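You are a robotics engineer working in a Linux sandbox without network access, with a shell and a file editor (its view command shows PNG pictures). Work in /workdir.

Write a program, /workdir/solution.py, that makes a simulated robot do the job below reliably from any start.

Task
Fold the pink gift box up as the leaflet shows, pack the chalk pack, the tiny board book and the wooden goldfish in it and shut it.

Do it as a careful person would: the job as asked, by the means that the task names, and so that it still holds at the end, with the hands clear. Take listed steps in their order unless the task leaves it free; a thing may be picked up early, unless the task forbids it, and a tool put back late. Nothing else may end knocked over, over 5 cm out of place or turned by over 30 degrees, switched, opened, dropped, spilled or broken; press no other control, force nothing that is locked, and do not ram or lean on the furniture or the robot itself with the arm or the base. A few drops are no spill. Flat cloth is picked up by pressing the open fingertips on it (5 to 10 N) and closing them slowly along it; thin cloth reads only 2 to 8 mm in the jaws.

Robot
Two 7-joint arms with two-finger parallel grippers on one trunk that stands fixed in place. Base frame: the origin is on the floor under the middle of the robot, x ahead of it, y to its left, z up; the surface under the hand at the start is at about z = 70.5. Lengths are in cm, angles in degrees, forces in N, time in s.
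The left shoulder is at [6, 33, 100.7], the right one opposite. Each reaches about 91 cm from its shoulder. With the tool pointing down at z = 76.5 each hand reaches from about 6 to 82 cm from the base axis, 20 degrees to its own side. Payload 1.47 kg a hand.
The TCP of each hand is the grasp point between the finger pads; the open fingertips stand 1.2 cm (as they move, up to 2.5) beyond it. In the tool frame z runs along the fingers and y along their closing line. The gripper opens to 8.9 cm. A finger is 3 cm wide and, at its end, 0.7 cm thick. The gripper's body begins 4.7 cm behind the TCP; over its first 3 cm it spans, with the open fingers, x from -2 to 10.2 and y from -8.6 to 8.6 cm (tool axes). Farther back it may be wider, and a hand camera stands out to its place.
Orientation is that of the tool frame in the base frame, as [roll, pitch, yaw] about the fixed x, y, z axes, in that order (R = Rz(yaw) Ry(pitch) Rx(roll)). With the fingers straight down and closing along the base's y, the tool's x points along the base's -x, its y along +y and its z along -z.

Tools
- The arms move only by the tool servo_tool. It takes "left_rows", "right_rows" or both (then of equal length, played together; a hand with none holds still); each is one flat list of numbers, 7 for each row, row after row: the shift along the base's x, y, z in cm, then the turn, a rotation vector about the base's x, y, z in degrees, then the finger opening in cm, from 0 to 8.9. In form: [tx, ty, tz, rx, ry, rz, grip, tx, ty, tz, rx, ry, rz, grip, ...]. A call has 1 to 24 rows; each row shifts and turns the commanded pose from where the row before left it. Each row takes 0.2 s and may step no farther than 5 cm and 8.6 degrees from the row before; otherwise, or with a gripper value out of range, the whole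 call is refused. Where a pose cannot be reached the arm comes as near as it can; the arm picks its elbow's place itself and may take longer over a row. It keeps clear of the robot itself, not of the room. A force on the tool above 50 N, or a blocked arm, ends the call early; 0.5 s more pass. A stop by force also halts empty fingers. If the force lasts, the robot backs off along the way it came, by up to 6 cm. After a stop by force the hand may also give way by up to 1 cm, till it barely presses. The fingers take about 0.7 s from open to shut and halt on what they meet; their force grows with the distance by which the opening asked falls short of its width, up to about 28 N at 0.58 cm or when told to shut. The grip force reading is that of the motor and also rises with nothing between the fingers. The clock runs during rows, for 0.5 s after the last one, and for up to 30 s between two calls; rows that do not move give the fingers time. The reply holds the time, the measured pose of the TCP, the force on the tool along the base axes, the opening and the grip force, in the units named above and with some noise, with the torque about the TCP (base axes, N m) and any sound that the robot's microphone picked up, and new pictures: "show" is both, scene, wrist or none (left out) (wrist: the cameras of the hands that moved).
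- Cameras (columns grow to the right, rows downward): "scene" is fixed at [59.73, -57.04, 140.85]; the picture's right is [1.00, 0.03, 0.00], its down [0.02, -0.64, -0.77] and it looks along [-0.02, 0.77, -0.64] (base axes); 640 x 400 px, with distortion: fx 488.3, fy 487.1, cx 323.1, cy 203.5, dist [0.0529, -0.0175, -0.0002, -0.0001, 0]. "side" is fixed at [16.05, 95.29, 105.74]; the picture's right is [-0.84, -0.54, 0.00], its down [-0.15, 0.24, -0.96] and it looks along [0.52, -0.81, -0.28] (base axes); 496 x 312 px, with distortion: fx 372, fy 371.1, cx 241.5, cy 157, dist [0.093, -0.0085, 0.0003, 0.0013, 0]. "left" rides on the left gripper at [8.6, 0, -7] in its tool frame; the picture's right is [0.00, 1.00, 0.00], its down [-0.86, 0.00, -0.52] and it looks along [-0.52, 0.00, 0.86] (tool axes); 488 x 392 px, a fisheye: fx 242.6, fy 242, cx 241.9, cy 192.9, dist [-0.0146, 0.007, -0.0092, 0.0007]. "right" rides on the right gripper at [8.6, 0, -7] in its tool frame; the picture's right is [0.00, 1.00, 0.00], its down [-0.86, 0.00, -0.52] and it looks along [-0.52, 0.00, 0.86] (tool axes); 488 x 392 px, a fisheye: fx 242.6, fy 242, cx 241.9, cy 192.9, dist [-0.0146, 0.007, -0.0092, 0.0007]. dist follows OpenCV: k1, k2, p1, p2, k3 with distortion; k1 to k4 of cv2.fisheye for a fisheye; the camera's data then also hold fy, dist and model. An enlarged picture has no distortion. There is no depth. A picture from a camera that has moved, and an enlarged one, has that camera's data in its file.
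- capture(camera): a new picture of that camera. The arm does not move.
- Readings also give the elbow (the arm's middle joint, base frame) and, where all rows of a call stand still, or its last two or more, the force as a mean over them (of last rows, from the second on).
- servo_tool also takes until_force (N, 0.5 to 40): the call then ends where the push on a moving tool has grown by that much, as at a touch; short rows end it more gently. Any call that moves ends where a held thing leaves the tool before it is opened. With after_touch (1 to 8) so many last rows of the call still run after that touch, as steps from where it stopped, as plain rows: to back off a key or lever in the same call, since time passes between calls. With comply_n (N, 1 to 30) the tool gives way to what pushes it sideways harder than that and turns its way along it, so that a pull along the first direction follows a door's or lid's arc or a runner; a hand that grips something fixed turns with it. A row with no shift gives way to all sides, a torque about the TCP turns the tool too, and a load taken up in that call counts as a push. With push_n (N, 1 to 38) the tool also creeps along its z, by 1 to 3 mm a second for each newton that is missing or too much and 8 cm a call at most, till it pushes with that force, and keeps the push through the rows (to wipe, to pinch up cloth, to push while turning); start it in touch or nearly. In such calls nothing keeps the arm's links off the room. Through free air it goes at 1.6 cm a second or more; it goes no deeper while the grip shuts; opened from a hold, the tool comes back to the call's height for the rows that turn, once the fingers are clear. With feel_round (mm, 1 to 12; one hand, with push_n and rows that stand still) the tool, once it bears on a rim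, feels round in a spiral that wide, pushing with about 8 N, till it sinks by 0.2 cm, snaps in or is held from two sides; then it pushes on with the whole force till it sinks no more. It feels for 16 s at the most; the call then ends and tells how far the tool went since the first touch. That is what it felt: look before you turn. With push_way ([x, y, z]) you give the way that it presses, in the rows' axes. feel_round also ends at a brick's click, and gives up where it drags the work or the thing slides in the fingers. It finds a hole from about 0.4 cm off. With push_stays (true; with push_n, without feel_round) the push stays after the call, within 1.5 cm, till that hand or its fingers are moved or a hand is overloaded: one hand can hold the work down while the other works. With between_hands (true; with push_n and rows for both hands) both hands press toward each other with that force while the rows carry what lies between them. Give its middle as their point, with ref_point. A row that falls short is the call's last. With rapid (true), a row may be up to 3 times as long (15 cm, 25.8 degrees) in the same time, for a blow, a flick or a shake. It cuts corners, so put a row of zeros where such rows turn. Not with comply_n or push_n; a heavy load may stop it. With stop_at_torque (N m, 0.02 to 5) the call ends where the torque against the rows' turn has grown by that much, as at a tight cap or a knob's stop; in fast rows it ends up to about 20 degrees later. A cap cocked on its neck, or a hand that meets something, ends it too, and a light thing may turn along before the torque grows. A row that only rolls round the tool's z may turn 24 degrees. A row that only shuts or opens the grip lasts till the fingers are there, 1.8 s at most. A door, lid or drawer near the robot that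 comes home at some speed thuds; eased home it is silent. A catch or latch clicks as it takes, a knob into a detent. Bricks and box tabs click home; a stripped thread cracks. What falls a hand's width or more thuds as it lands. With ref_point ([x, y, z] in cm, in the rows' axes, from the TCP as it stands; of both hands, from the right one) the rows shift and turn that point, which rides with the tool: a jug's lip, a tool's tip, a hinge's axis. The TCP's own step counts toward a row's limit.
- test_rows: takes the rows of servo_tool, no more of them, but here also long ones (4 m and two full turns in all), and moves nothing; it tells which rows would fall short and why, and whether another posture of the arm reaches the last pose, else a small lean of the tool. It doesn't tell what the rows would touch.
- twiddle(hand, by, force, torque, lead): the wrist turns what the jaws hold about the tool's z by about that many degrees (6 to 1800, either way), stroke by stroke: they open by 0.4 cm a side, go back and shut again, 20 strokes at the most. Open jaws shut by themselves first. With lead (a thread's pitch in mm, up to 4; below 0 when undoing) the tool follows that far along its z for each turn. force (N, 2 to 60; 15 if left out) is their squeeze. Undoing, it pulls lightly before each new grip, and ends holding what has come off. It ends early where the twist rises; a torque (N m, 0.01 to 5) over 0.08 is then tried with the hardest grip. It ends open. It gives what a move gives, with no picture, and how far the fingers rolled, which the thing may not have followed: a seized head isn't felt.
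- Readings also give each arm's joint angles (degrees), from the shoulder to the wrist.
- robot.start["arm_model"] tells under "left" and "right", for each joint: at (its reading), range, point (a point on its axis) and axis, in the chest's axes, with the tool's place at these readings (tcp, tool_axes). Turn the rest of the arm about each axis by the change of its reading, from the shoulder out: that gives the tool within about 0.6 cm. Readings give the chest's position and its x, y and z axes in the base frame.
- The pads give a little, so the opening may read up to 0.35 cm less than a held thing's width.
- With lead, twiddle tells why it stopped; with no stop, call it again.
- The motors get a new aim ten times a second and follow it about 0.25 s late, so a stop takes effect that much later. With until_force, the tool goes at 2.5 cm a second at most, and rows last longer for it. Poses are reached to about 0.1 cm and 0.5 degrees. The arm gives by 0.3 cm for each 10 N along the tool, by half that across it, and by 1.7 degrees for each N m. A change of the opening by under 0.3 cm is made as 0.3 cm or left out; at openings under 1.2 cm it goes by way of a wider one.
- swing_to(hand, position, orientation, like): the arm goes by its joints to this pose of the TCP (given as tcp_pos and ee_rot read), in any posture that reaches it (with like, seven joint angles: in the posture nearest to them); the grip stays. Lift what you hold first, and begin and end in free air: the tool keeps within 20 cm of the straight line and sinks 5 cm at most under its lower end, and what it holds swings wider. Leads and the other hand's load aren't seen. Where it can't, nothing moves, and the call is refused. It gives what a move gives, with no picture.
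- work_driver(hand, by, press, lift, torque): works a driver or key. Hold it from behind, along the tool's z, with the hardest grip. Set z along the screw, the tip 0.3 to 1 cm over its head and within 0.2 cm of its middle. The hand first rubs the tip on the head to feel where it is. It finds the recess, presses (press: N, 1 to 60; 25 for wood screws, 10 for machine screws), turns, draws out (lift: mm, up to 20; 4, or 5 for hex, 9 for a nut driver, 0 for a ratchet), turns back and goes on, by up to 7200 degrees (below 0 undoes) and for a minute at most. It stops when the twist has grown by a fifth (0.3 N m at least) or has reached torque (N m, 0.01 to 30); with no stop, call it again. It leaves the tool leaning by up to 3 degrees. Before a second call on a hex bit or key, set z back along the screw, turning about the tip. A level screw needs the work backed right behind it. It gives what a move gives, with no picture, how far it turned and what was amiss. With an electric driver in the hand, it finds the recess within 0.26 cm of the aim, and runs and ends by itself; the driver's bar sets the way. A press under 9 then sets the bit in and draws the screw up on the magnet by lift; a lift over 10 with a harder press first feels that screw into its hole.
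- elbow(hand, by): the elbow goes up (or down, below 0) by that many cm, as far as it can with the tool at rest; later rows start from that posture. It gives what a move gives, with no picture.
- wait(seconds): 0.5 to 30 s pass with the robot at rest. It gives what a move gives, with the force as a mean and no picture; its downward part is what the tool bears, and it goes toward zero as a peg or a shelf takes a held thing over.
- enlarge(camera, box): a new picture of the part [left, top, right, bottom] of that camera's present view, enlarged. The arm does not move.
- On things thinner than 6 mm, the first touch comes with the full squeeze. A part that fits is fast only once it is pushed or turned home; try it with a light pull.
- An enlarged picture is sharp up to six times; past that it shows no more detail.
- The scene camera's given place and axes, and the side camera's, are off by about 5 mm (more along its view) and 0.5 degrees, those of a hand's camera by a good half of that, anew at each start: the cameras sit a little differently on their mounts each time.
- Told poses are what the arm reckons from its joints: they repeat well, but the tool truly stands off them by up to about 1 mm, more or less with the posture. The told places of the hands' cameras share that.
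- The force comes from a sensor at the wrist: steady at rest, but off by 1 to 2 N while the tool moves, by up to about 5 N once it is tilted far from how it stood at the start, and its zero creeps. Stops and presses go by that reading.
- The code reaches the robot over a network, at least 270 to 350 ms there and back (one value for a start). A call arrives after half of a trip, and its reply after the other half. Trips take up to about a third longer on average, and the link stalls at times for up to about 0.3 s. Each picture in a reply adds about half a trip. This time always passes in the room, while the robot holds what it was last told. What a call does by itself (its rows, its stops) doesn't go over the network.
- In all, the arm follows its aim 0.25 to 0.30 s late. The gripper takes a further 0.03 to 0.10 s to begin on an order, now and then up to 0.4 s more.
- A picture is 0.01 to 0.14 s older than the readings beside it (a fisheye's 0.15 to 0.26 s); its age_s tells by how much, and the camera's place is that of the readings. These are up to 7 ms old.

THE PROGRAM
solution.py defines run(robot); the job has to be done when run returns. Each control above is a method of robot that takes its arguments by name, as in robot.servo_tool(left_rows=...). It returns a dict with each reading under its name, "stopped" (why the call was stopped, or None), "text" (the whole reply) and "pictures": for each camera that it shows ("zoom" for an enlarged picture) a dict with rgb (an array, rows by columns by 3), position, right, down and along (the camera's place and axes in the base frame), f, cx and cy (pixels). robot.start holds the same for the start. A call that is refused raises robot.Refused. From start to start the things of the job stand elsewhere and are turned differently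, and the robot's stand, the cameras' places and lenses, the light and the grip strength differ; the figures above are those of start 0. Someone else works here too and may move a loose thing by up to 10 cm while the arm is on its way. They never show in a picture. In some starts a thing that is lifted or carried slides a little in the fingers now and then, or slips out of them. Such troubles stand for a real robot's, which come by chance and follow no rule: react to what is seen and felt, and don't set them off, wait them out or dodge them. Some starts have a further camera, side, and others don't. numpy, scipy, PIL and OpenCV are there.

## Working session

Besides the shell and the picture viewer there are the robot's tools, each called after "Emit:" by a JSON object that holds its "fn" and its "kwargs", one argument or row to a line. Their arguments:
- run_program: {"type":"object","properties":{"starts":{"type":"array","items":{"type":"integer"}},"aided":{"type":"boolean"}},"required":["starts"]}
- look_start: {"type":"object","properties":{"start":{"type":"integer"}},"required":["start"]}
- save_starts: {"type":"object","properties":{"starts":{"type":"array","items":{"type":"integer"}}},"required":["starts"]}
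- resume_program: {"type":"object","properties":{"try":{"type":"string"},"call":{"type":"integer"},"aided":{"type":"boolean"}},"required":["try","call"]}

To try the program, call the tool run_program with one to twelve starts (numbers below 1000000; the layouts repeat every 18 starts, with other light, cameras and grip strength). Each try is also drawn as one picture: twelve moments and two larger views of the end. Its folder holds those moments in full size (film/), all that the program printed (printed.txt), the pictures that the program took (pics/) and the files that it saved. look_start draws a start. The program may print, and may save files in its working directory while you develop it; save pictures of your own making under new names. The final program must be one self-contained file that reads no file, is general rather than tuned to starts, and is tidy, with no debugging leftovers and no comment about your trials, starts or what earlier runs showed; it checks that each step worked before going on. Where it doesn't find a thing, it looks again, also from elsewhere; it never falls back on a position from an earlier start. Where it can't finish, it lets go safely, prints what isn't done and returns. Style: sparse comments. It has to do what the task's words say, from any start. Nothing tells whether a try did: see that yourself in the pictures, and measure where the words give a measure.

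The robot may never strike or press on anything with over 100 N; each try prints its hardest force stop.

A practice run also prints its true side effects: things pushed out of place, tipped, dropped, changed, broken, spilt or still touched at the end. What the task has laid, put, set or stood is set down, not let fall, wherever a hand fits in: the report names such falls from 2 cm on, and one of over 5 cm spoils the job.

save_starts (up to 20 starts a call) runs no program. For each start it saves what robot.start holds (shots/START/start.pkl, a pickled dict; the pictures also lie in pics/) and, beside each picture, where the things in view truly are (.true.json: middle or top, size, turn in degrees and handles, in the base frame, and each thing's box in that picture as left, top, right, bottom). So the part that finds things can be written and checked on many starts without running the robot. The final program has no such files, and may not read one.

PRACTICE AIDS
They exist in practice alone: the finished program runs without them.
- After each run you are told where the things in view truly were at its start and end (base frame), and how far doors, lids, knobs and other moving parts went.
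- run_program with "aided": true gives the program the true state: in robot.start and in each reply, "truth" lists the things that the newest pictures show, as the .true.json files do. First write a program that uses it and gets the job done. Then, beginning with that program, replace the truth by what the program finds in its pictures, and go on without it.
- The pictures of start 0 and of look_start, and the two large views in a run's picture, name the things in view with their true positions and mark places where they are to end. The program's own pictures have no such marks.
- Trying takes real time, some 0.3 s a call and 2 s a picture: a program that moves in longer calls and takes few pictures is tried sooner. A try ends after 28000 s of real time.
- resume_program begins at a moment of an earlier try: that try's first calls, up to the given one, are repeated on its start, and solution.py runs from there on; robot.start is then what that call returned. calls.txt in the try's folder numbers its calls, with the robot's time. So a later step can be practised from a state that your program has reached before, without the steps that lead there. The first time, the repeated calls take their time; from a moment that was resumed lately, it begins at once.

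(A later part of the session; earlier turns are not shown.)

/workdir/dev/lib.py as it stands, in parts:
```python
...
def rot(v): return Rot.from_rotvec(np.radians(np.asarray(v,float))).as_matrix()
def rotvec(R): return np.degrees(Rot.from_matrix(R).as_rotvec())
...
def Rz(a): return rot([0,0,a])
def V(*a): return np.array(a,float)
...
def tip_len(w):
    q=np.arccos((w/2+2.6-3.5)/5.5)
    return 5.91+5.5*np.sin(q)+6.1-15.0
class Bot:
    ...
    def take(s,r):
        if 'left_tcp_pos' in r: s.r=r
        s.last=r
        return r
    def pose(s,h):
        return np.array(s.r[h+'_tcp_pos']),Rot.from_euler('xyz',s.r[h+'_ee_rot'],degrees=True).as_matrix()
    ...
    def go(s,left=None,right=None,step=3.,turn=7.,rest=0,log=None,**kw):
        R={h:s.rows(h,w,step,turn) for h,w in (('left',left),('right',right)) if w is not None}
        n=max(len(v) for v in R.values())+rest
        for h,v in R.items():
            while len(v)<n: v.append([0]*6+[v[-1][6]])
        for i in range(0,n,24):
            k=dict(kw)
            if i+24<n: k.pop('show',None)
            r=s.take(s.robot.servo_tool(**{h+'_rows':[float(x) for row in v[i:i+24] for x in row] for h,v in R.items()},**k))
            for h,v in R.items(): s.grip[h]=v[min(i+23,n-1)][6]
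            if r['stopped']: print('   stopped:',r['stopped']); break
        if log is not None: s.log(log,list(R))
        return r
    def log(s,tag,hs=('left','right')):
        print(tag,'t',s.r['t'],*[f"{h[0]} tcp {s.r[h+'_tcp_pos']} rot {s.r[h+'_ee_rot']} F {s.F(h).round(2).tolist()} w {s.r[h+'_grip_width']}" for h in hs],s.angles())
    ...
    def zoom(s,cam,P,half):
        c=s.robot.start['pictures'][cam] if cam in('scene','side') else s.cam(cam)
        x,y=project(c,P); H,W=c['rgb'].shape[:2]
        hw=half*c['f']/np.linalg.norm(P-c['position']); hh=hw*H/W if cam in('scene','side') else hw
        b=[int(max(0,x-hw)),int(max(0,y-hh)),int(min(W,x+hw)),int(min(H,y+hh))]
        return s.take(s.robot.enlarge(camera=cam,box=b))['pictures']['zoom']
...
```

Emit:
{"fn": "run_program", "kwargs": {
  "starts": [0]
}}

```text
start 0: the program ran to its end; ended at 64 s after 31 calls; force stops 0; side effects: none; picture: runs/004_start0/film.png
truly, at the start (base frame, cm): pink gift box middle [57.1, 28.6, 70.6], turned -70.0 degrees; chalk pack middle [59.8, -0.3, 71.9], turned -95.0 degrees; pink gift box inside top [57.4, 28.8, 70.8], turned -70.0 degrees; tiny board book middle [55.2, -11.1, 71.9], turned -78.0 degrees; wooden goldfish middle [50.9, 0.1, 71.9], turned -82.0 degrees; wooden play tray middle [55.2, -6.6, 71.2], turned -90.0 degrees; pink gift box left front ear middle [45.7, 36.0, 70.6], turned to -0.0 degrees (shut 90.0, open 0.0); pink gift box left outer wall middle [53.0, 39.6, 70.6], turned to -0.0 degrees (shut 90.0, open 0.0); pink gift box front wall middle [49.3, 25.8, 70.6], turned to 0.0 degrees (shut 90.0, open 0.0); pink gift box left wall top middle [51.9, 42.7, 70.6], turned to 0.0 degrees (shut 90.0, open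 0.0); pink gift box left inner wall middle [50.8, 45.7, 70.6], turned to 0.0 degrees (shut 90.0, open 0.0); pink gift box left back ear middle [61.0, 41.6, 70.6], turned to 0.0 degrees (shut 90.0, open 0.0); pink gift box back wall middle [64.9, 31.5, 70.6], turned to -0.0 degrees (shut 90.0, open 0.0); pink gift box right front ear middle [53.2, 15.6, 70.6], turned to -0.0 degrees (shut 90.0, open 0.0); pink gift box right inner wall middle [63.3, 11.6, 70.6], turned to 0.0 degrees (shut 90.0, open 0.0); pink gift box right outer wall middle [61.1, 17.6, 70.6], turned to -0.0 degrees (shut 90.0, open 0.0)
truly, at the end (base frame, cm): pink gift box middle [57.1, 28.6, 70.6], turned -70.0 degrees; chalk pack middle [59.8, -0.3, 71.9], turned -95.0 degrees; pink gift box inside top [57.4, 28.8, 70.8], turned -70.0 degrees; tiny board book middle [55.2, -11.1, 71.9], turned -78.0 degrees; wooden goldfish middle [50.9, 0.1, 71.9], turned -82.0 degrees; pink gift box left inner wall middle [50.8, 45.7, 70.6], turned to 0.0 degrees (shut 90.0, open 0.0); pink gift box left wall top middle [51.9, 42.7, 70.6], turned to 0.0 degrees (shut 90.0, open 0.0); pink gift box left outer wall middle [53.0, 39.6, 70.6], turned to -0.0 degrees (shut 90.0, open 0.0); pink gift box left back ear middle [61.0, 41.6, 70.6], turned to 0.0 degrees (shut 90.0, open 0.0); pink gift box left front ear middle [45.7, 36.0, 70.6], turned to -0.0 degrees (shut 90.0, open 0.0); pink gift box left lid wing middle [69.2, 43.5, 70.6], turned to 0.0 degrees (shut 90.0, open 0.0); top grey drawer middle [57.4, 68.6, 56.7], slid to 0.0 (shut 0.0, open 29.6); pink gift box back wall middle [64.9, 31.5, 70.6], turned to -0.0 degrees (shut 90.0, open 0.0); pink gift box lid middle [72.5, 34.3, 70.6], turned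 to -0.0 degrees (shut 90.0, open 0.0); pink gift box front wall middle [49.3, 25.8, 70.6], turned to 0.0 degrees (shut 90.0, open 0.0); pink gift box tuck flap middle [79.8, 37.0, 70.6], turned to -0.0 degrees (shut 90.0, open 0.0)
truly, parts that move: pink gift box left front ear turns from 90 (shut) to 0 (open) degrees: -0 at the start, -0 to -0 on the way, -0 at the end; pink gift box left outer wall turns from 90 (shut) to 0 (open) degrees: -0 at the start, -0 to -0 on the way, -0 at the end; pink gift box front wall turns from 90 (shut) to 0 (open) degrees: 0 at the start, 0 to 0 on the way, 0 at the end; pink gift box left wall top turns from 90 (shut) to 0 (open) degrees: 0 at the start, 0 to 0 on the way, 0 at the end; pink gift box left inner wall turns from 90 (shut) to 0 (open) degrees: 0 at the start, 0 to 0 on the way, 0 at the end; pink gift box left back ear turns from 90 (shut) to 0 (open) degrees: 0 at the start, 0 to 0 on the way, 0 at the end; pink gift box back wall turns from 90 (shut) to 0 (open) degrees: -0 at the start, -0 to -0 on the way, -0 at the end; pink gift box right front ear turns from 90 (shut) to 0 (open) degrees: -0 at the start, -0 to -0 on the way, -0 at the end
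02, 56.07, 72.61] rot [-180.0, 0.0, 180.0] F [-0.04, 0.0, 0.43] w 6.0 
[52.02       56.07       70.51669399]
above t 38.9 l tcp [52.0, 56.04, 75.98] rot [-180.0, 0.0, 180.0] F [0.08, 0.06, -0.09] w 3.0 
   stopped: stopped in row 18 (left hand): the force on the tool changed by as much as was asked; the commanded pose now lies on the row's line, as far along as the tool got
touch t 43.4 l tcp [52.09, 56.02, 72.97] rot [-180.0, 0.0, 180.0] F [-0.1, -0.2, 0.2] w 3.0 
wait t 44.8 l tcp [52.09, 56.03, 72.97] rot [-180.0, 0.0, 180.0] F [-0.07, -0.2, 0.15] w 3.0 
[52.09       56.03       70.49282523]
above t 47.9 l tcp [52.03, 55.93, 76.08] rot [-180.0, 0.0, 180.0] F [0.02, -0.05, -0.27] w 1.48 
   stopped: stopped in row 17 (left hand): the force on the tool changed by as much as was asked; the commanded pose now lies on the row's line, as far along as the tool got
touch t 52.2 l tcp [52.08, 56.02, 73.01] rot [-180.0, 0.0, 180.0] F [-0.2, 0.1, 0.1] w 1.48 
wait t 53.7 l tcp [52.08, 56.02, 73.01] rot [-180.0, 0.0, 180.0] F [-0.09, 0.12, 0.09] w 1.48 
[52.08       56.02       70.50232777]
above t 57.0 l tcp [52.0, 56.04, 76.03] rot [-180.0, 0.0, 180.0] F [0.02, 0.04, 0.12] w 0.0 
   stopped: stopped in row 18 (left hand): the force on the tool changed by as much as was asked; the commanded pose now lies on the row's line, as far along as the tool got
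touch t 61.4 l tcp [52.05, 55.97, 72.93] rot [-180.0, 0.0, 180.0] F [-0.4, 0.1, 0.9] w 0.0 
wait t 62.8 l tcp [52.06, 55.97, 72.93] rot [-180.0, 0.0, 180.0] F [-0.06, 0.2, 0.41] w 0.0 
[52.06       55.97       70.49413601]
t: 61.4
left_tcp_pos: [52.05, 55.97, 72.93]
left_ee_rot: [-180.0, 0.0, 180.0]
left_wrist_force: [-0.4, 0.1, 0.9]
left_moment: [-0.04, -0.01, -0.01]
left_grip_width: 0.0
left_gripper_force: 22.8
left_joint angles: [-35.6, 31.6, 9.0, 117.8, -9.1, 31.2, 159.8]
left_elbow: [22.59, 43.81, 122.89]
right_tcp_pos: [58.01, -22.05, 107.97]
right_ee_rot: [136.6, 0.0, 2.7]
right_wrist_force: [0.6, -0.1, -0.7]
right_moment: [-0.05, 0.08, -0.07]
right_grip_width: 0.0
right_gripper_force: 22.6
right_joint angles: [60.8, 27.7, -43.9, 77.7, -22.7, 94.2, 16.3]
right_elbow: [17.5, -20.0, 124.9]
left joints allow a turn about the tool's z of: [360.0, -60.0]
chest position: [-0.01, -0.01, 100.71]
chest axes: [[1.0, 0.0, 0.0], [0.0, 1.0, 0.0], [0.0, 0.0, 1.0]]
stopped in row 18 (left hand): the force on the tool changed by as much as was asked; the commanded pose now lies on the row's line, as far along as the tool got
```

```bash
cd /workdir; grep -A1 '^wait' runs/004_start0/printed.txt | head -8; python3 -c "
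import pickle,cv2,numpy as np,glob
P=pickle.load(open('runs/004_start0/P.pkl','rb'))
p,R,R2=P['pose']
def f(k,rng,S):
    c=P[k]
    Z,Y=np.meshgrid(np.arange(rng[0],rng[1],1/S),np.arange(-rng[2],rng[2],1/S),indexing='ij')
    W=p+Z[...,None]*R[:,2]+Y[...,None]*R[:,1]
    d=W-c['position'];z=d@c['along']
    im=cv2.remap(c['rgb'],(c['cx']+c['f']*(d@c['right'])/z).astype('f'),(c['cy']+c['f']*(d@c['down'])/z).astype('f'),cv2.INTER_CUBIC)
    im=((im[:,:,::-1]/255.)**0.55*255).astype(np.uint8).copy()
    for z in range(rng[0],rng[1]):
      for y in range(-rng[2],rng[2]):
        cv2.circle(im,((y+rng[2])*S,(z-rng[0])*S),1 if (y and z) else 2,(0,0,255) if (y%5 and z%5) else (0,255,255),-1)
    return im
a=np.hstack([f(k,(-13,4,10),20) for k in ('a8.9','a4.5','a0','b')])
b=np.hstack([f(k,(-3,4,5),80) for k in ('tipa','tipb')])
cv2.imwrite('v/grip.jpg',np.vstack([a,b]))
"
```

```text
wait t 26.5 l tcp [51.98, 55.93, 71.71] rot [-180.0, 0.0, 180.0] F [0.23, -0.06, 0.32] w 8.88 
[51.98       55.93       70.49067701]
--
wait t 35.7 l tcp [52.02, 56.07, 72.61] rot [-180.0, 0.0, 180.0] F [-0.04, 0.0, 0.43] w 6.0 
[52.02       56.07       70.51669399]
--
wait t 44.8 l tcp [52.09, 56.03, 72.97] rot [-180.0, 0.0, 180.0] F [-0.07, -0.2, 0.15] w 3.0 
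[52.09       56.03       70.49282523]
```

View /workdir/v/grip.jpg

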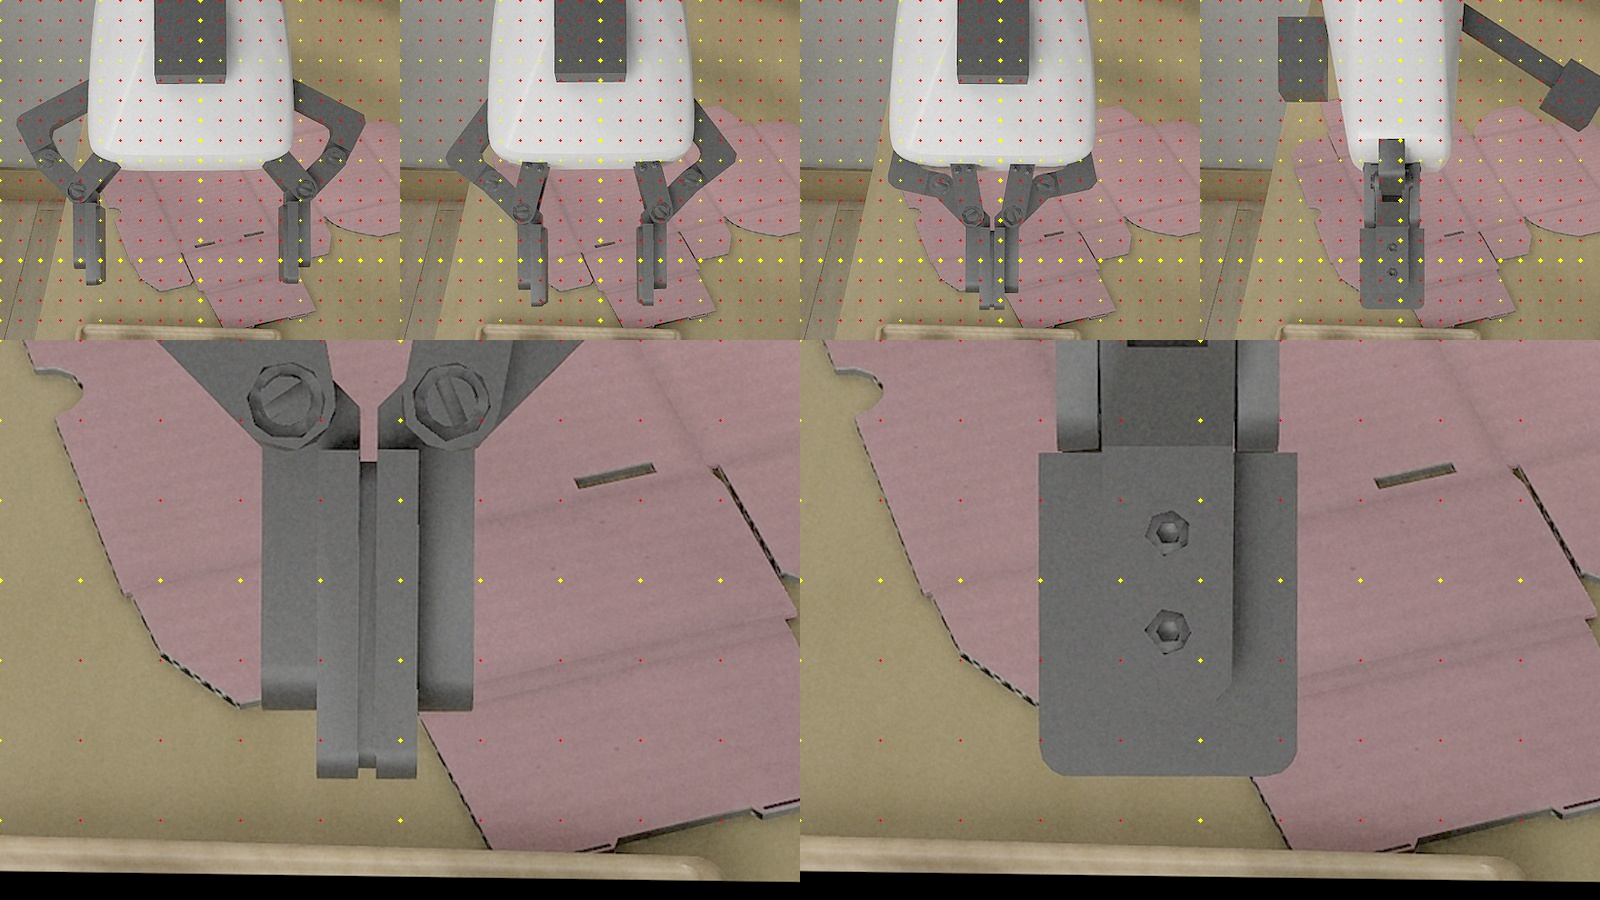

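```bash
cd /workdir; cat >> dev/lib.py <<'E'
def unit(v): v=np.asarray(v,float); return v/np.linalg.norm(v)
def frame(z,x):
    z=unit(z); x=unit(np.asarray(x)-z*(np.asarray(x)@z)); return np.c_[x,np.cross(z,x),z]
class Box:
    def __init__(s,c,phi): s.c=V(c[0],c[1],70.5); s.phi=phi; s.R=Rz(phi)
    def P(s,*p): return s.c+s.R@np.ravel(p).astype(float)
    def inv(s,p): return s.R.T@(np.asarray(p)-s.c)
    def at(s,p,R,g,off=(0,0,0),*rest):
        Rw=s.R@R
        return (s.P(p)-Rw@(V(0,0,tip_len(g))+off),Rw,g,*rest)
def true_box(r):
    T={t['name']:t for t in r['truth']}
    b=T['pink gift box']; phi=b['yaw']+90
    for n,t in T.items():
        if 'gift box' in n and 'outer' in n:
            a=np.array(t['axis'])*(1 if 'left' in n else -1); 
    return Box(b['centre'],phi)
E
cat > dev/e2.py <<'E'
def run(robot):
    b=Bot(robot); B=true_box(robot.start)
    Rh=frame(V(0.25,0.6,-1),V(-1,0,0)*-1*0+V(0.4,-1,0))
    print(Rh)
    b.go(right=[B.at((2,-5,12),Rh,0)],rest=2,log='hold above')
    b.go(right=[B.at((2,-5,2),Rh,0)])
    b.go(right=[B.at((2,-5,0),Rh,0)],step=.3,until_force=5,log='hold touch')
    b.take(robot.servo_tool(right_rows=[0]*7*5,push_n=20,push_way=[0,0,-1],push_stays=True)); b.log('hold')
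    print(b.last['text'][-300:])
    g=2.5
    # front wall, pad of the outer finger
    Rl=frame(V(np.sin(np.radians(6)),0,-np.cos(np.radians(6))),V(0,1,0))
    sg=np.sign(Rl[:,1]@V(-1,0,0)); off=V(0,sg*g/2,0)
    def at(u,z,*r): return B.at((u,4,z),Rl,g,off,*r)
    b.go(left=[at(-12,10)],rest=2,log='above')
    b.go(left=[at(-12,1)])
    b.go(left=[at(-12,-.3)],step=.2,until_force=3,log='touch')
    p,R=b.pose('left'); print(B.inv(p+R@(V(0,0,tip_len(g))+off)))
    z0=B.inv(p+R@(V(0,0,tip_len(g))+off))[2]+0.02
    b.go(left=[at(-10.7,z0)],step=.1,until_force=4,log='edge')
    b.take(robot.wait(seconds=.6)); b.log('w')
    p,R=b.pose('left'); e=B.inv(p+R@(V(0,0,tip_len(g))+off)); print(e)
    b.zoom('scene',B.P(-10,2,2),8)
    L=-5.4-e[0]-0.08
    def arc(a,r=None): 
        r=r or L
        return at(-5.4-r*np.cos(np.radians(a)),z0+r*np.sin(np.radians(a)))
    for a in (4,8,15,25):
        b.go(left=[arc(a,L-a*0.01)],step=.2,rest=3,log='arc %d'%a,show='scene')
    b.zoom('scene',B.P(-8,2,3),10)
    for a in (40,55,70,85,100):
        b.go(left=[arc(a,L-min(1,a*0.015))],step=.5,rest=3,log='arc %d'%a,show='scene')
    b.zoom('scene',B.P(-8,2,3),10)
    b.go(left=[arc(100,9)],rest=3,log='free',show='scene')
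    b.take(robot.wait(seconds=10)); b.take(robot.capture(camera='scene')); b.log('later')
    b.zoom('scene',B.P(-4,2,3),14)
E
cat dev/lib.py dev/e2.py > solution.py
```

```text
(no output)
```

Emit:
{"fn": "run_program", "kwargs": {
  "starts": [11],
  "aided": true
}}

```text
start 11: the program ran to its end; ended at 91 s after 31 calls; force stops 0; side effects: none; picture: runs/005_start11/film.png
truly, at the start (base frame, cm): pink gift box middle [59.7, 20.1, 70.6], turned -92.0 degrees; chalk pack middle [56.6, -21.5, 71.9], turned 86.0 degrees; pink gift box inside top [60.1, 20.1, 70.8], turned -92.0 degrees; tiny board book middle [61.0, -10.7, 71.9], turned 103.0 degrees; wooden goldfish middle [65.5, -21.7, 71.9], turned 99.0 degrees; pink gift box front wall middle [51.4, 20.3, 70.6], turned to 0.0 degrees (shut 90.0, open 0.0); pink gift box right front ear middle [51.2, 9.4, 70.6], turned to -0.0 degrees (shut 90.0, open 0.0); pink gift box left front ear middle [51.9, 31.2, 70.6], turned to -0.0 degrees (shut 90.0, open 0.0); pink gift box right outer wall middle [59.4, 8.3, 70.6], turned to -0.0 degrees (shut 90.0, open 0.0); wooden play tray middle [61.0, -15.2, 71.2], turned 91.0 degrees; pink gift box right wall top middle [59.3, 5.1, 70.6], turned to 0.0 degrees (shut 90.0, open 0.0); pink gift box right inner wall middle [59.2, 1.9, 70.6], turned to 0.0 degrees (shut 90.0, open 0.0); pink gift box left outer wall middle [60.0, 31.8, 70.6], turned to -0.0 degrees (shut 90.0, open 0.0); pink gift box back wall middle [68.0, 19.8, 70.6], turned to -0.0 degrees (shut 90.0, open 0.0); pink gift box left wall top middle [60.1, 35.1, 70.6], turned to 0.0 degrees (shut 90.0, open 0.0); pink gift box right back ear middle [67.6, 9.0, 70.6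], turned to 0.0 degrees (shut 90.0, open 0.0)
truly, at the end (base frame, cm): pink gift box middle [59.7, 20.1, 70.6], turned -92.0 degrees; chalk pack middle [56.6, -21.5, 71.9], turned 86.0 degrees; pink gift box inside top [60.1, 20.1, 70.8], turned -92.0 degrees; tiny board book middle [61.0, -10.7, 71.9], turned 103.0 degrees; wooden goldfish middle [65.5, -21.7, 71.9], turned 99.0 degrees; pink gift box left front ear middle [51.9, 31.2, 70.6], turned to -0.0 degrees (shut 90.0, open 0.0); pink gift box front wall middle [51.4, 20.3, 70.6], turned to 0.0 degrees (shut 90.0, open 0.0); pink gift box right wall top middle [59.3, 5.1, 70.6], turned to 0.0 degrees (shut 90.0, open 0.0); pink gift box right inner wall middle [59.2, 1.9, 70.6], turned to 0.0 degrees (shut 90.0, open 0.0); pink gift box right outer wall middle [59.4, 8.3, 70.6], turned to -0.0 degrees (shut 90.0, open 0.0); pink gift box left outer wall middle [60.0, 31.8, 70.6], turned to -0.0 degrees (shut 90.0, open 0.0); pink gift box right back ear middle [67.6, 9.0, 70.6], turned to 0.0 degrees (shut 90.0, open 0.0); pink gift box right front ear middle [51.2, 9.4, 70.6], turned to -0.0 degrees (shut 90.0, open 0.0); pink gift box left wall top middle [60.1, 35.1, 70.6], turned to 0.0 degrees (shut 90.0, open 0.0); pink gift box left inner wall middle [60.2, 38.2, 70.6], turned to 0.0 degrees (shut 90.0, open 0.0); pink gift box right lid wing middle [75.9, 9.8, 70.6], turned to 0.0 degrees (shut 90.0, open 0.0)
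truly, parts that move: pink gift box front wall turns from 90 (shut) to 0 (open) degrees: 0 at the start, 0 to 0 on the way, 0 at the end; pink gift box right front ear turns from 90 (shut) to 0 (open) degrees: -0 at the start, -0 to -0 on the way, -0 at the end; pink gift box left front ear turns from 90 (shut) to 0 (open) degrees: -0 at the start, -0 to -0 on the way, -0 at the end; pink gift box right outer wall turns from 90 (shut) to 0 (open) degrees: -0 at the start, -0 to -0 on the way, -0 at the end; pink gift box right wall top turns from 90 (shut) to 0 (open) degrees: 0 at the start, 0 to 0 on the way, 0 at the end; pink gift box right inner wall turns from 90 (shut) to 0 (open) degrees: 0 at the start, 0 to 0 on the way, 0 at the end; pink gift box left outer wall turns from 90 (shut) to 0 (open) degrees: -0 at the start, -0 to -0 on the way, -0 at the end; pink gift box back wall turns from 90 (shut) to 0 (open) degrees: -0 at the start, -0 to -0 on the way, -0 at the end
[[ 0.49176069 -0.84512407  0.2096109 ]
 [-0.79539102 -0.33804963  0.50306617]
 [-0.35429444 -0.4141108  -0.83844362]]
hold above t 3.1 r tcp [56.15, 1.59, 89.28] rot [-167.7, 21.1, -103.4] F [-0.5, -0.3, 0.0] w 2.56 
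hold touch t 16.8 r tcp [60.32, 3.81, 84.42] rot [-158.5, 25.5, -95.2] F [-0.4, -0.3, 0.0] w 0.0 
hold t 18.7 l tcp [46.01, 17.16, 98.31] rot [-180.0, 0.0, 179.9] F [-0.39, 0.01, 0.08] w 8.88 r tcp [60.34, 3.77, 81.44] rot [-158.5, 25.5, -95.2] F [-0.26, -0.26, -0.09] w 0.0 
th: 0.0
right_gripper_force: 22.6
right_joint angles: [155.6, -64.0, -112.4, 104.6, -92.7, 36.5, -173.6]
right_elbow: [32.8, -39.79, 111.7]
right joints allow a turn about the tool's z of: [350.0, 0.0]
chest position: [0.0, 0.01, 100.7]
chest axes: [[1.0, 0.0, 0.0], [0.0, 1.0, 0.0], [0.0, 0.0, 1.0]]
above t 21.9 l tcp [47.92, 22.14, 87.64] rot [175.8, 1.0, 116.5] F [0.0, -0.1, -0.2] w 4.32 
touch t 42.7 l tcp [46.18, 26.59, 75.1] rot [179.1, -4.6, 121.3] F [-0.3, 0.0, 0.1] w 2.52 
[-14.86096437   5.51835634   2.08993315]
edge t 53.8 l tcp [50.05, 28.1, 76.59] rot [170.4, -0.4, 121.5] F [0.0, 0.3, -0.3] w 2.52 
w t 55.3 l tcp [50.03, 28.1, 76.58] rot [170.4, -0.4, 121.5] F [0.09, 0.21, -0.23] w 2.52 r tcp [60.3, 3.78, 79.95] rot [-158.5, 25.5, -95.2] F [-0.12, -0.62, -0.03] w 0.0 
[-10.63385681   7.22295495   3.40774569]
arc 4 t 57.1 l tcp [50.09, 28.15, 76.63] rot [170.0, -0.3, 121.5] F [0.2, 0.2, -0.2] w 2.52 
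arc 8 t 61.3 l tcp [50.03, 26.81, 76.6] rot [167.6, 0.1, 118.1] F [-0.1, 0.3, -0.4] w 2.52 
arc 15 t 65.6 l tcp [50.12, 26.75, 76.64] rot [167.7, 0.1, 117.6] F [0.24, 0.06, -0.29] w 2.52 
arc 25 t 69.8 l tcp [50.12, 26.75, 76.64] rot [167.7, 0.1, 117.6] F [0.25, 0.02, -0.28] w 2.52 
arc 40 t 71.6 l tcp [50.12, 26.75, 76.64] rot [167.7, 0.1, 117.6] F [0.3, 0.1, -0.4] w 2.52 
arc 55 t 72.9 l tcp [50.12, 26.75, 76.64] rot [167.7, 0.1, 117.6] F [0.2, -0.1, -0.3] w 2.52 
arc 70 t 74.1 l tcp [50.12, 26.75, 76.64] rot [167.7, 0.1, 117.6] F [0.3, 0.0, -0.3] w 2.52 
arc 85 t 75.4 l tcp [50.12, 26.75, 76.64] rot [167.7, 0.1, 117.6] F [0.3, 0.0, -0.4] w 2.52 
arc 100 t 76.6 l tcp [50.12, 26.75, 76.64] rot [167.7, 0.1, 117.6] F [0.3, 0.1, -0.3] w 2.52 
free t 78.4 l tcp [50.12, 26.75, 76.64] rot [167.7, 0.1, 117.6] F [0.3, 0.0, -0.3] w 2.52 
later t 89.4 l tcp [50.12, 26.75, 76.64] rot [167.7, 0.1, 117.6] F [0.22, 0.02, -0.27] w 2.52 r tcp [60.3, 3.78, 79.95] rot [-158.5, 25.5, -95.2] F [-0.13, -0.51, 0.11] w 0.0
```

View /workdir/runs/005_start11/film.png

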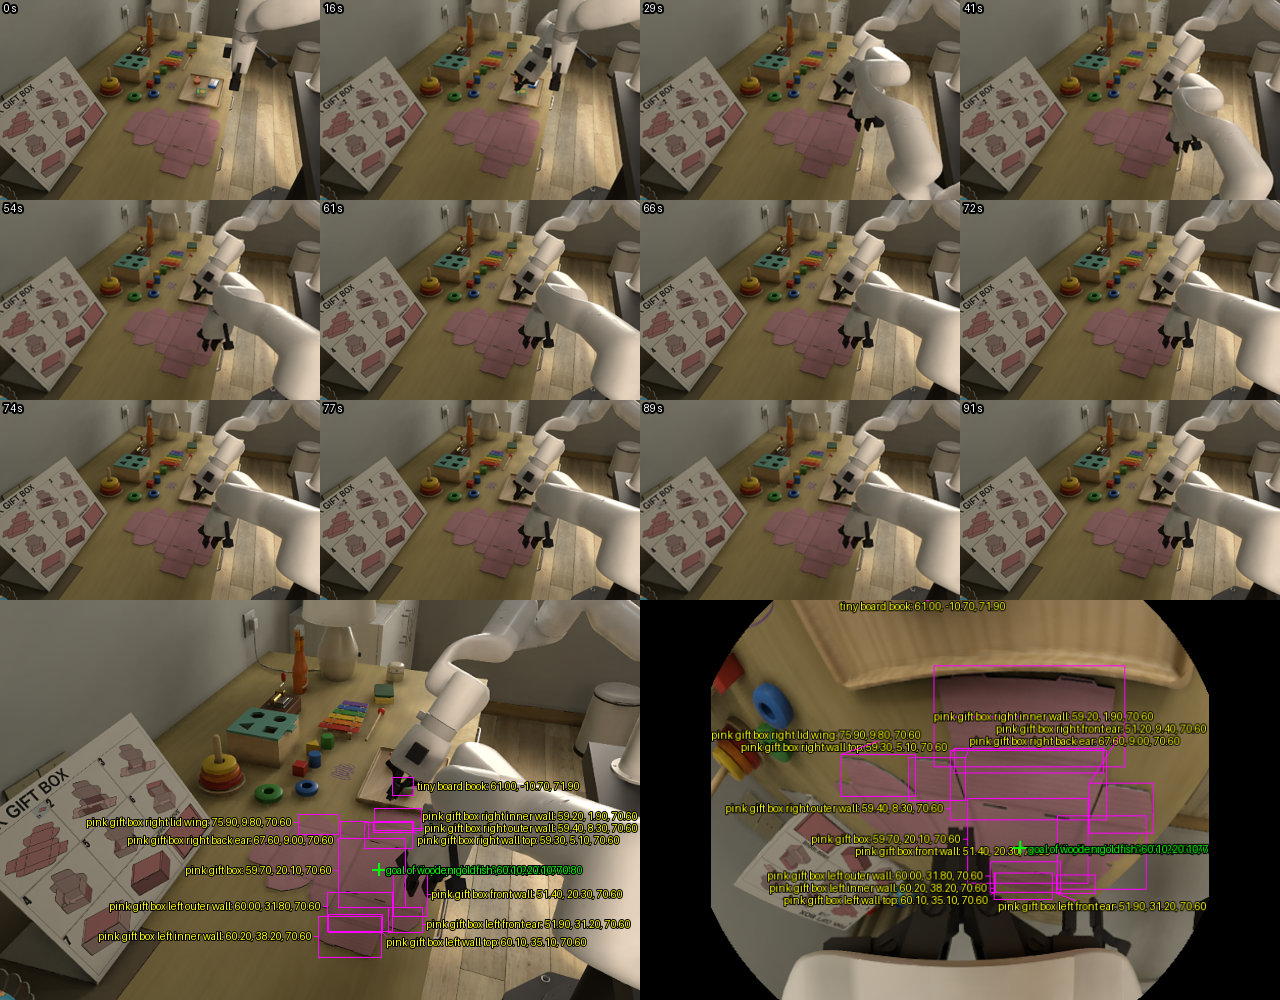

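```bash
cd /workdir; python3 -c "
import pickle
for s in range(18):
    d=pickle.load(open(f'shots/{s}/start.pkl','rb'))
    print(s,d['left_joint angles'],d['right_joint angles'],d['left_ee_rot'][2],d['right_ee_rot'][2], d['arm_model']['left']['point'][0], d['pictures']['left']['rgb'].shape, d['pictures']['left']['f'],d['pictures']['scene']['rgb'].shape)
"
```

```text
0 [-33.3, -19.4, 26.8, 124.3, 9.0, 73.4, 169.6] [7.8, 4.9, 23.0, 102.5, -2.0, 72.9, -148.7] 179.9 -180.0 [6.0, 33.0, 0.0] (392, 488, 3) 242.6 (400, 640, 3)
1 [39.5, -11.1, -13.3, 125.0, -2.8, 65.8, -152.4] [76.8, -38.2, -45.4, 126.8, -26.4, 82.9, -138.2] -180.0 -180.0 [6.0, 33.0, 0.0] (392, 488, 3) 242.6 (400, 640, 3)
2 [104.7, -36.2, -76.1, 120.2, -36.7, 73.6, -136.3] [64.6, -11.2, -35.1, 121.0, -6.9, 68.4, -147.4] 179.9 180.0 [6.0, 33.0, 0.0] (392, 488, 3) 242.6 (400, 640, 3)
3 [78.0, -30.2, -60.5, 127.2, -27.5, 71.0, -149.4] [83.0, -21.6, -50.3, 119.8, -17.1, 75.0, -140.6] 179.7 179.9 [6.0, 33.0, 0.0] (392, 488, 3) 242.6 (400, 640, 3)
4 [91.1, -26.8, -72.0, 127.5, -28.4, 64.3, -145.7] [-46.7, 46.5, 79.7, 93.7, -46.5, 80.0, -141.1] 180.0 180.0 [6.0, 33.0, 0.0] (392, 488, 3) 242.6 (400, 640, 3)
5 [78.0, -30.5, -59.4, 126.7, -27.4, 72.0, -148.5] [7.7, 5.9, 23.1, 98.5, -2.4, 76.1, -148.7] 180.0 180.0 [6.0, 33.0, 0.0] (392, 488, 3) 242.6 (400, 640, 3)
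6 [75.1, -24.0, -65.7, 122.3, -23.2, 69.9, -160.0] [65.4, -11.5, -35.9, 121.4, -7.3, 68.2, -147.2] -179.9 180.0 [6.0, 33.0, 0.0] (392, 488, 3) 242.6 (400, 640, 3)
7 [40.2, -12.5, -13.5, 116.5, -2.9, 75.7, -152.2] [-50.6, 42.2, 84.8, 99.9, -43.0, 79.2, -137.7] -179.9 -180.0 [6.0, 33.0, 0.0] (392, 488, 3) 242.6 (400, 640, 3)
8 [73.2, -25.4, -52.7, 119.7, -20.5, 77.2, -151.8] [-13.7, 35.6, 44.4, 81.4, -25.2, 73.2, -147.4] -180.0 -180.0 [6.0, 33.0, 0.0] (392, 488, 3) 242.6 (400, 640, 3)
9 [88.1, -28.5, -69.1, 127.6, -29.1, 66.4, -145.8] [31.8, -6.3, -2.9, 118.5, -0.3, 67.8, -150.8] -180.0 179.9 [6.0, 33.0, 0.0] (392, 488, 3) 242.6 (400, 640, 3)
10 [39.7, -11.9, -13.3, 122.3, -2.9, 69.3, -152.4] [86.9, -37.7, -61.2, 120.3, -32.8, 81.6, -143.0] 179.9 -180.0 [6.0, 33.0, 0.0] (392, 488, 3) 242.6 (400, 640, 3)
11 [45.1, -8.7, -22.3, 123.0, -3.6, 65.1, -155.5] [102.1, -44.1, -68.5, 121.6, -41.0, 80.9, -131.2] 179.9 179.9 [6.0, 33.0, 0.0] (392, 488, 3) 242.6 (400, 640, 3)
12 [44.6, -10.1, -16.3, 116.2, -3.0, 73.5, -150.7] [-26.0, 30.0, 47.3, 90.8, -23.2, 69.4, -154.2] 179.9 -180.0 [6.0, 33.0, 0.0] (392, 488, 3) 242.6 (400, 640, 3)
13 [70.6, -26.6, -51.8, 120.4, -21.0, 77.7, -153.3] [-47.4, 44.6, 81.7, 99.8, -45.4, 77.2, -136.3] 180.0 180.0 [6.0, 33.0, 0.0] (392, 488, 3) 242.6 (400, 640, 3)
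14 [50.7, -34.5, -37.2, 127.6, -20.3, 81.6, -158.3] [20.5, 4.3, 15.6, 110.9, -1.2, 65.0, -143.5] -180.0 180.0 [6.0, 33.0, 0.0] (392, 488, 3) 242.6 (400, 640, 3)
15 [17.7, -2.1, 4.8, 122.0, 0.2, 60.1, -157.7] [94.5, -18.0, -76.7, 124.0, -19.9, 61.7, -151.8] 180.0 -180.0 [6.0, 33.0, 0.0] (392, 488, 3) 242.6 (400, 640, 3)
16 [76.6, -19.7, -58.8, 117.4, -17.5, 73.8, -155.6] [-56.5, 39.3, 85.9, 97.2, -39.6, 81.8, -145.1] 180.0 180.0 [6.0, 33.0, 0.0] (392, 488, 3) 242.6 (400, 640, 3)
17 [39.3, -15.0, -14.3, 122.7, -3.9, 71.8, -153.3] [-24.4, 26.9, 46.7, 95.0, -20.9, 67.3, -152.6] -180.0 -180.0 [6.0, 33.0, 0.0] (392, 488, 3) 242.6 (400, 640, 3)
```

```bash
cd /workdir; cat >> dev/lib.py <<'E'
class Kin:
    def __init__(s,start,h):
        m=start['arm_model'][h]; s.h=h; s.sg=1 if h=='right' else -1
        s.q0=np.array(m['at']); s.lim=np.array(m['range']); s.o=np.array(start['chest position'])
        s.pt=np.array(m['point'])+s.o; s.ax=np.array([unit(a) for a in m['axis']])
        s.tcp=np.array(m['tcp'])+s.o; s.R0=Rot.from_matrix(np.array(m['tool_axes']).T).as_matrix()
        s.sh=s.pt[0]
    def fk(s,q):
        R=np.eye(3); t=np.zeros(3); P=[]; A=[]
        for p,a,d in zip(s.pt,s.ax,np.radians(q-s.q0)):
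            P.append(R@p+t); A.append(R@a)
            K=np.array([[0,-a[2],a[1]],[a[2],0,-a[0]],[-a[1],a[0],0]])
            Q=np.eye(3)+np.sin(d)*K+(1-np.cos(d))*K@K
            t=t+R@(p-Q@p); R=R@Q
        return R@s.tcp+t,R@s.R0,np.array(P),np.array(A)
    def ik(s,p,R,q=None):
        az=np.degrees(np.arctan2(*(p-s.sh)[1::-1]))
        psi=(yaw_of(R)-az+180)%360-180
        nom=V(s.sg*az,25,0,100,0,50,-s.sg*psi)
        q=nom.copy() if q is None else np.array(q,float)
        for i in range(60):
            x,Q,P,A=s.fk(q)
            e=np.r_[(p-x)/30,np.radians(rotvec(R@Q.T))]
            J=np.r_[np.cross(A,x-P).T/30,A.T]
            Ji=J.T@np.linalg.inv(J@J.T+(1e-4+0.02*e@e)*np.eye(6))
            g=np.zeros(7); g[2]=-np.radians(q[2])*0.5*(i<45)
            d=np.degrees(Ji@e+g-Ji@(J@g)); d*=min(1,15/np.abs(d).max())
            q=np.clip(q+d,s.lim[:,0]+1,s.lim[:,1]-1)
            if np.abs(d).max()<0.02: break
        x,Q,P,A=s.fk(q)
        return q,np.linalg.norm(p-x)+np.linalg.norm(rotvec(R@Q.T))/5
def tilt_of(R):
    z=R[:,2]; a=np.cross(V(0,0,-1),z); n=np.linalg.norm(a)
    return a/max(n,1e-9)*np.degrees(np.arctan2(n,-z[2]))
def yaw_of(R):
    x=rot(-tilt_of(R))@R[:,0]; return np.degrees(np.arctan2(x[1],x[0]))
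def tool(yaw,lean=0,toward=0):
    # camera side at azimuth yaw; the wrist leans toward azimuth `toward`
    return rot(Rz(toward)@V(0,lean,0))@Rz(yaw)@np.diag([1.,-1,-1])
def swing(b,h,w):
    k=Kin(b.robot.start,h); q,e=k.ik(w[0],w[1])
    r=b.take(b.robot.swing_to(hand=h,position=w[0].tolist(),orientation=Rot.from_matrix(w[1]).as_euler('xyz',degrees=True).tolist(),like=q.tolist()))
    print('swing',h,q.round(0),round(e,2),r[h+'_joint angles'])
import builtins
_LOG=open('log.txt','w')
def print(*a): builtins.print(*a,file=_LOG,flush=True)
E
python3 - <<'E'
import re
s=open('/workdir/dev/lib.py').read()
s=s.replace("            if r['stopped']: print('   stopped:',r['stopped']); break","""            ex=[l for l in r['text'].split('\\n') if not l.startswith(('left_','right_','t:','chest','left joints','right joints','stopped'))]
            if ex: print('   !',ex)
            if r['stopped']: print('   stopped:',r['stopped'][:90]); break""")
open('/workdir/dev/lib.py','w').write(s)
s=open('/workdir/dev/e2.py').read()
s=s.replace("""    Rh=frame(V(0.25,0.6,-1),V(-1,0,0)*-1*0+V(0.4,-1,0))
    print(Rh)
""","""    Rh=tool(0,35,-90)
    swing(b,'right',B.at((0,-15,25),Rh,0))
""").replace("    sg=np.sign","    swing(b,'left',B.at((-12,8,25),Rl,g))\n    sg=np.sign")
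open('/workdir/dev/e2.py','w').write(s)
E
cat dev/lib.py dev/e2.py > solution.py
```

```text
(no output)
```

Emit:
{"fn": "run_program", "kwargs": {
  "starts": [11],
  "aided": true
}}

```text
start 11: the program ran to its end; ended at 64 s after 27 calls; force stops 0; side effects: gift box is still touched; picture: runs/006_start11/film.png
truly, at the start (base frame, cm): pink gift box middle [59.7, 20.1, 70.6], turned -92.0 degrees; chalk pack middle [56.6, -21.5, 71.9], turned 86.0 degrees; pink gift box inside top [60.1, 20.1, 70.8], turned -92.0 degrees; tiny board book middle [61.0, -10.7, 71.9], turned 103.0 degrees; wooden goldfish middle [65.5, -21.7, 71.9], turned 99.0 degrees; pink gift box front wall middle [51.4, 20.3, 70.6], turned to 0.0 degrees (shut 90.0, open 0.0); pink gift box right front ear middle [51.2, 9.4, 70.6], turned to -0.0 degrees (shut 90.0, open 0.0); pink gift box left front ear middle [51.9, 31.2, 70.6], turned to -0.0 degrees (shut 90.0, open 0.0); pink gift box right outer wall middle [59.4, 8.3, 70.6], turned to -0.0 degrees (shut 90.0, open 0.0); wooden play tray middle [61.0, -15.2, 71.2], turned 91.0 degrees; pink gift box right wall top middle [59.3, 5.1, 70.6], turned to 0.0 degrees (shut 90.0, open 0.0); pink gift box right inner wall middle [59.2, 1.9, 70.6], turned to 0.0 degrees (shut 90.0, open 0.0); pink gift box left outer wall middle [60.0, 31.8, 70.6], turned to -0.0 degrees (shut 90.0, open 0.0); pink gift box back wall middle [68.0, 19.8, 70.6], turned to -0.0 degrees (shut 90.0, open 0.0); pink gift box left wall top middle [60.1, 35.1, 70.6], turned to 0.0 degrees (shut 90.0, open 0.0); pink gift box right back ear middle [67.6, 9.0, 70.6], turned to 0.0 degrees (shut 90.0, open 0.0)
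truly, at the end (base frame, cm): pink gift box middle [60.0, 20.3, 70.6], turned -92.0 degrees; chalk pack middle [56.6, -21.5, 71.9], turned 86.0 degrees; pink gift box inside top [60.4, 20.3, 70.8], turned -92.0 degrees; tiny board book middle [61.0, -10.7, 71.9], turned 103.0 degrees; wooden goldfish middle [65.5, -21.7, 71.9], turned 99.0 degrees; pink gift box right outer wall middle [59.7, 8.5, 70.7], turned to 0.0 degrees (shut 90.0, open 0.0); pink gift box right back ear middle [67.9, 9.2, 70.7], turned to 0.0 degrees (shut 90.0, open 0.0); pink gift box right wall top middle [59.6, 5.3, 70.7], turned to -0.0 degrees (shut 90.0, open 0.0); pink gift box back wall middle [68.3, 20.1, 70.7], turned to 0.0 degrees (shut 90.0, open 0.0); pink gift box right front ear middle [51.5, 9.7, 70.7], turned to 0.0 degrees (shut 90.0, open 0.0); pink gift box right inner wall middle [59.5, 2.1, 70.7], turned to -0.0 degrees (shut 90.0, open 0.0); pink gift box front wall middle [51.7, 20.5, 70.7], turned to 0.0 degrees (shut 90.0, open 0.0); pink gift box left outer wall middle [60.3, 32.0, 70.7], turned to 0.0 degrees (shut 90.0, open 0.0); pink gift box left front ear middle [52.1, 31.4, 70.7], turned to 0.0 degrees (shut 90.0, open 0.0); left birch drawer middle [63.1, 19.4, 59.1], slid to 0.0 (shut 0.0, open 30.4); pink gift box right lid wing middle [76.2, 10.0, 70.7], turned to 0.0 degrees (shut 90.0, open 0.0)
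truly, parts that move: pink gift box front wall turns from 90 (shut) to 0 (open) degrees: 0 at the start, 0 to 0 on the way, 0 at the end; pink gift box right front ear turns from 90 (shut) to 0 (open) degrees: -0 at the start, -0 to -0 on the way, 0 at the end; pink gift box left front ear turns from 90 (shut) to 0 (open) degrees: -0 at the start, -0 to -0 on the way, 0 at the end; pink gift box right outer wall turns from 90 (shut) to 0 (open) degrees: -0 at the start, -0 to -0 on the way, 0 at the end; pink gift box right wall top turns from 90 (shut) to 0 (open) degrees: 0 at the start, 0 to 0 on the way, -0 at the end; pink gift box right inner wall turns from 90 (shut) to 0 (open) degrees: 0 at the start, 0 to 0 on the way, -0 at the end; pink gift box left outer wall turns from 90 (shut) to 0 (open) degrees: -0 at the start, -0 to -0 on the way, 0 at the end; pink gift box back wall turns from 90 (shut) to 0 (open) degrees: -0 at the start, -0 to -0 on the way, 0 at the end
```

```bash
cd /workdir; cat $(ls -d runs/* | tail -1)/log.txt | cut -c1-330
```

```text
swing right [26. 23.  0. 94. 40. 52.  6.] 0.0 [25.4, 22.8, 0.9, 93.9, 39.3, 52.3, 6.5]
hold above t 6.1 r tcp [61.41, 13.62, 84.46] rot [-145.1, 0.1, -2.2] F [0.2, -0.42, 0.0] w 0.0 
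   stopped: stopped in row 7 (right hand): the force on the tool changed by as much as was asked; the 
hold touch t 10.4 r tcp [61.55, 13.74, 73.03] rot [-145.0, -0.1, -1.7] F [0.2, -0.5, 1.0] w 0.0 
hold t 12.2 l tcp [45.97, 17.15, 98.33] rot [-180.0, 0.0, 179.9] F [0.1, -0.27, 0.2] w 8.88 r tcp [61.72, 13.83, 72.86] rot [-144.2, -0.4, -1.9] F [-4.29, -4.17, 14.17] w 0.0 
t_gripper_force: 23.0
right_joint angles: [28.7, 59.4, 9.3, 75.3, 43.2, 31.4, -1.0]
right_elbow: [30.0, -18.91, 111.11]
right joints allow a turn about the tool's z of: [180.0, -220.0]
chest position: [-0.05, -0.01, 100.7]
chest axes: [[1.0, 0.0, 0.0005], [0.0, 1.0, 0.0002], [-0.0005, -0.0002, 1.0]]
swing left [  6. -14.   0. 131.  -1.  57.  95.] 0.0 [6.3, -14.6, 0.0, 131.6, -0.5, 56.8, 94.8]
above t 20.6 l tcp [48.85, 24.54, 83.12] rot [174.3, -0.1, 87.9] F [0.23, 0.0, -0.15] w 2.48 
   stopped: stopped in row 7 (left hand): the force on the tool changed by as much as was asked; the c
touch t 24.6 l tcp [48.83, 24.47, 73.21] rot [174.0, -0.1, 87.9] F [0.1, 0.1, 0.0] w 2.48 
[-11.9978308    3.99425968   0.09418004]
   stopped: stopped in row 3 (left hand): the force on the tool changed by as much as was asked; the c
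edge t 26.0 l tcp [49.0, 24.44, 73.19] rot [174.1, 0.0, 87.9] F [-0.2, 0.5, 1.6] w 2.48 
w t 27.5 l tcp [49.0, 24.44, 73.19] rot [174.1, 0.0, 87.9] F [-0.17, 0.6, 1.57] w 2.48 r tcp [61.75, 13.85, 72.86] rot [-144.1, -0.6, -1.9] F [-5.09, -4.47, 19.92] w 0.0 
[-11.83145931   3.96565337   0.07589387]
arc 4 t 30.1 l tcp [49.11, 24.46, 73.66] rot [174.0, 0.0, 87.9] F [0.1, 0.12, -0.01] w 2.48 
arc 8 t 32.3 l tcp [49.21, 24.52, 74.14] rot [174.0, 0.0, 87.9] F [0.14, 0.13, -0.32] w 2.48 
arc 15 t 34.8 l tcp [49.44, 24.44, 74.82] rot [174.0, -0.1, 88.4] F [0.13, 0.0, -0.15] w 2.48 
arc 25 t 37.6 l tcp [49.95, 24.42, 75.76] rot [173.9, 0.0, 87.9] F [0.35, 0.08, -0.19] w 2.48 
arc 40 t 40.6 l tcp [51.05, 24.47, 76.91] rot [173.9, 0.0, 87.9] F [0.18, 0.0, -0.19] w 2.48 
arc 55 t 42.9 l tcp [52.22, 24.35, 77.7] rot [173.9, 0.0, 87.9] F [0.0, 0.01, -0.13] w 2.48 
arc 70 t 45.1 l tcp [53.53, 24.31, 78.31] rot [173.9, 0.0, 87.9] F [0.04, 0.14, 0.1] w 2.48 
arc 85 t 47.4 l tcp [55.01, 24.28, 78.56] rot [173.9, 0.0, 87.9] F [0.01, 0.26, 0.15] w 2.48 
arc 100 t 49.6 l tcp [56.36, 24.24, 78.5] rot [174.3, 0.1, 88.4] F [0.16, 0.2, -0.04] w 2.48 
free t 52.2 l tcp [57.03, 24.17, 82.13] rot [174.0, -0.1, 88.0] F [0.01, 0.14, -0.09] w 2.48 
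later t 63.3 l tcp [57.03, 24.17, 82.12] rot [174.0, -0.1, 88.0] F [0.05, 0.11, -0.2] w 2.48 r tcp [61.79, 13.89, 72.88] rot [-144.0, -0.6, -2.0] F [-4.03, -3.71, 19.41] w 0.0 
```

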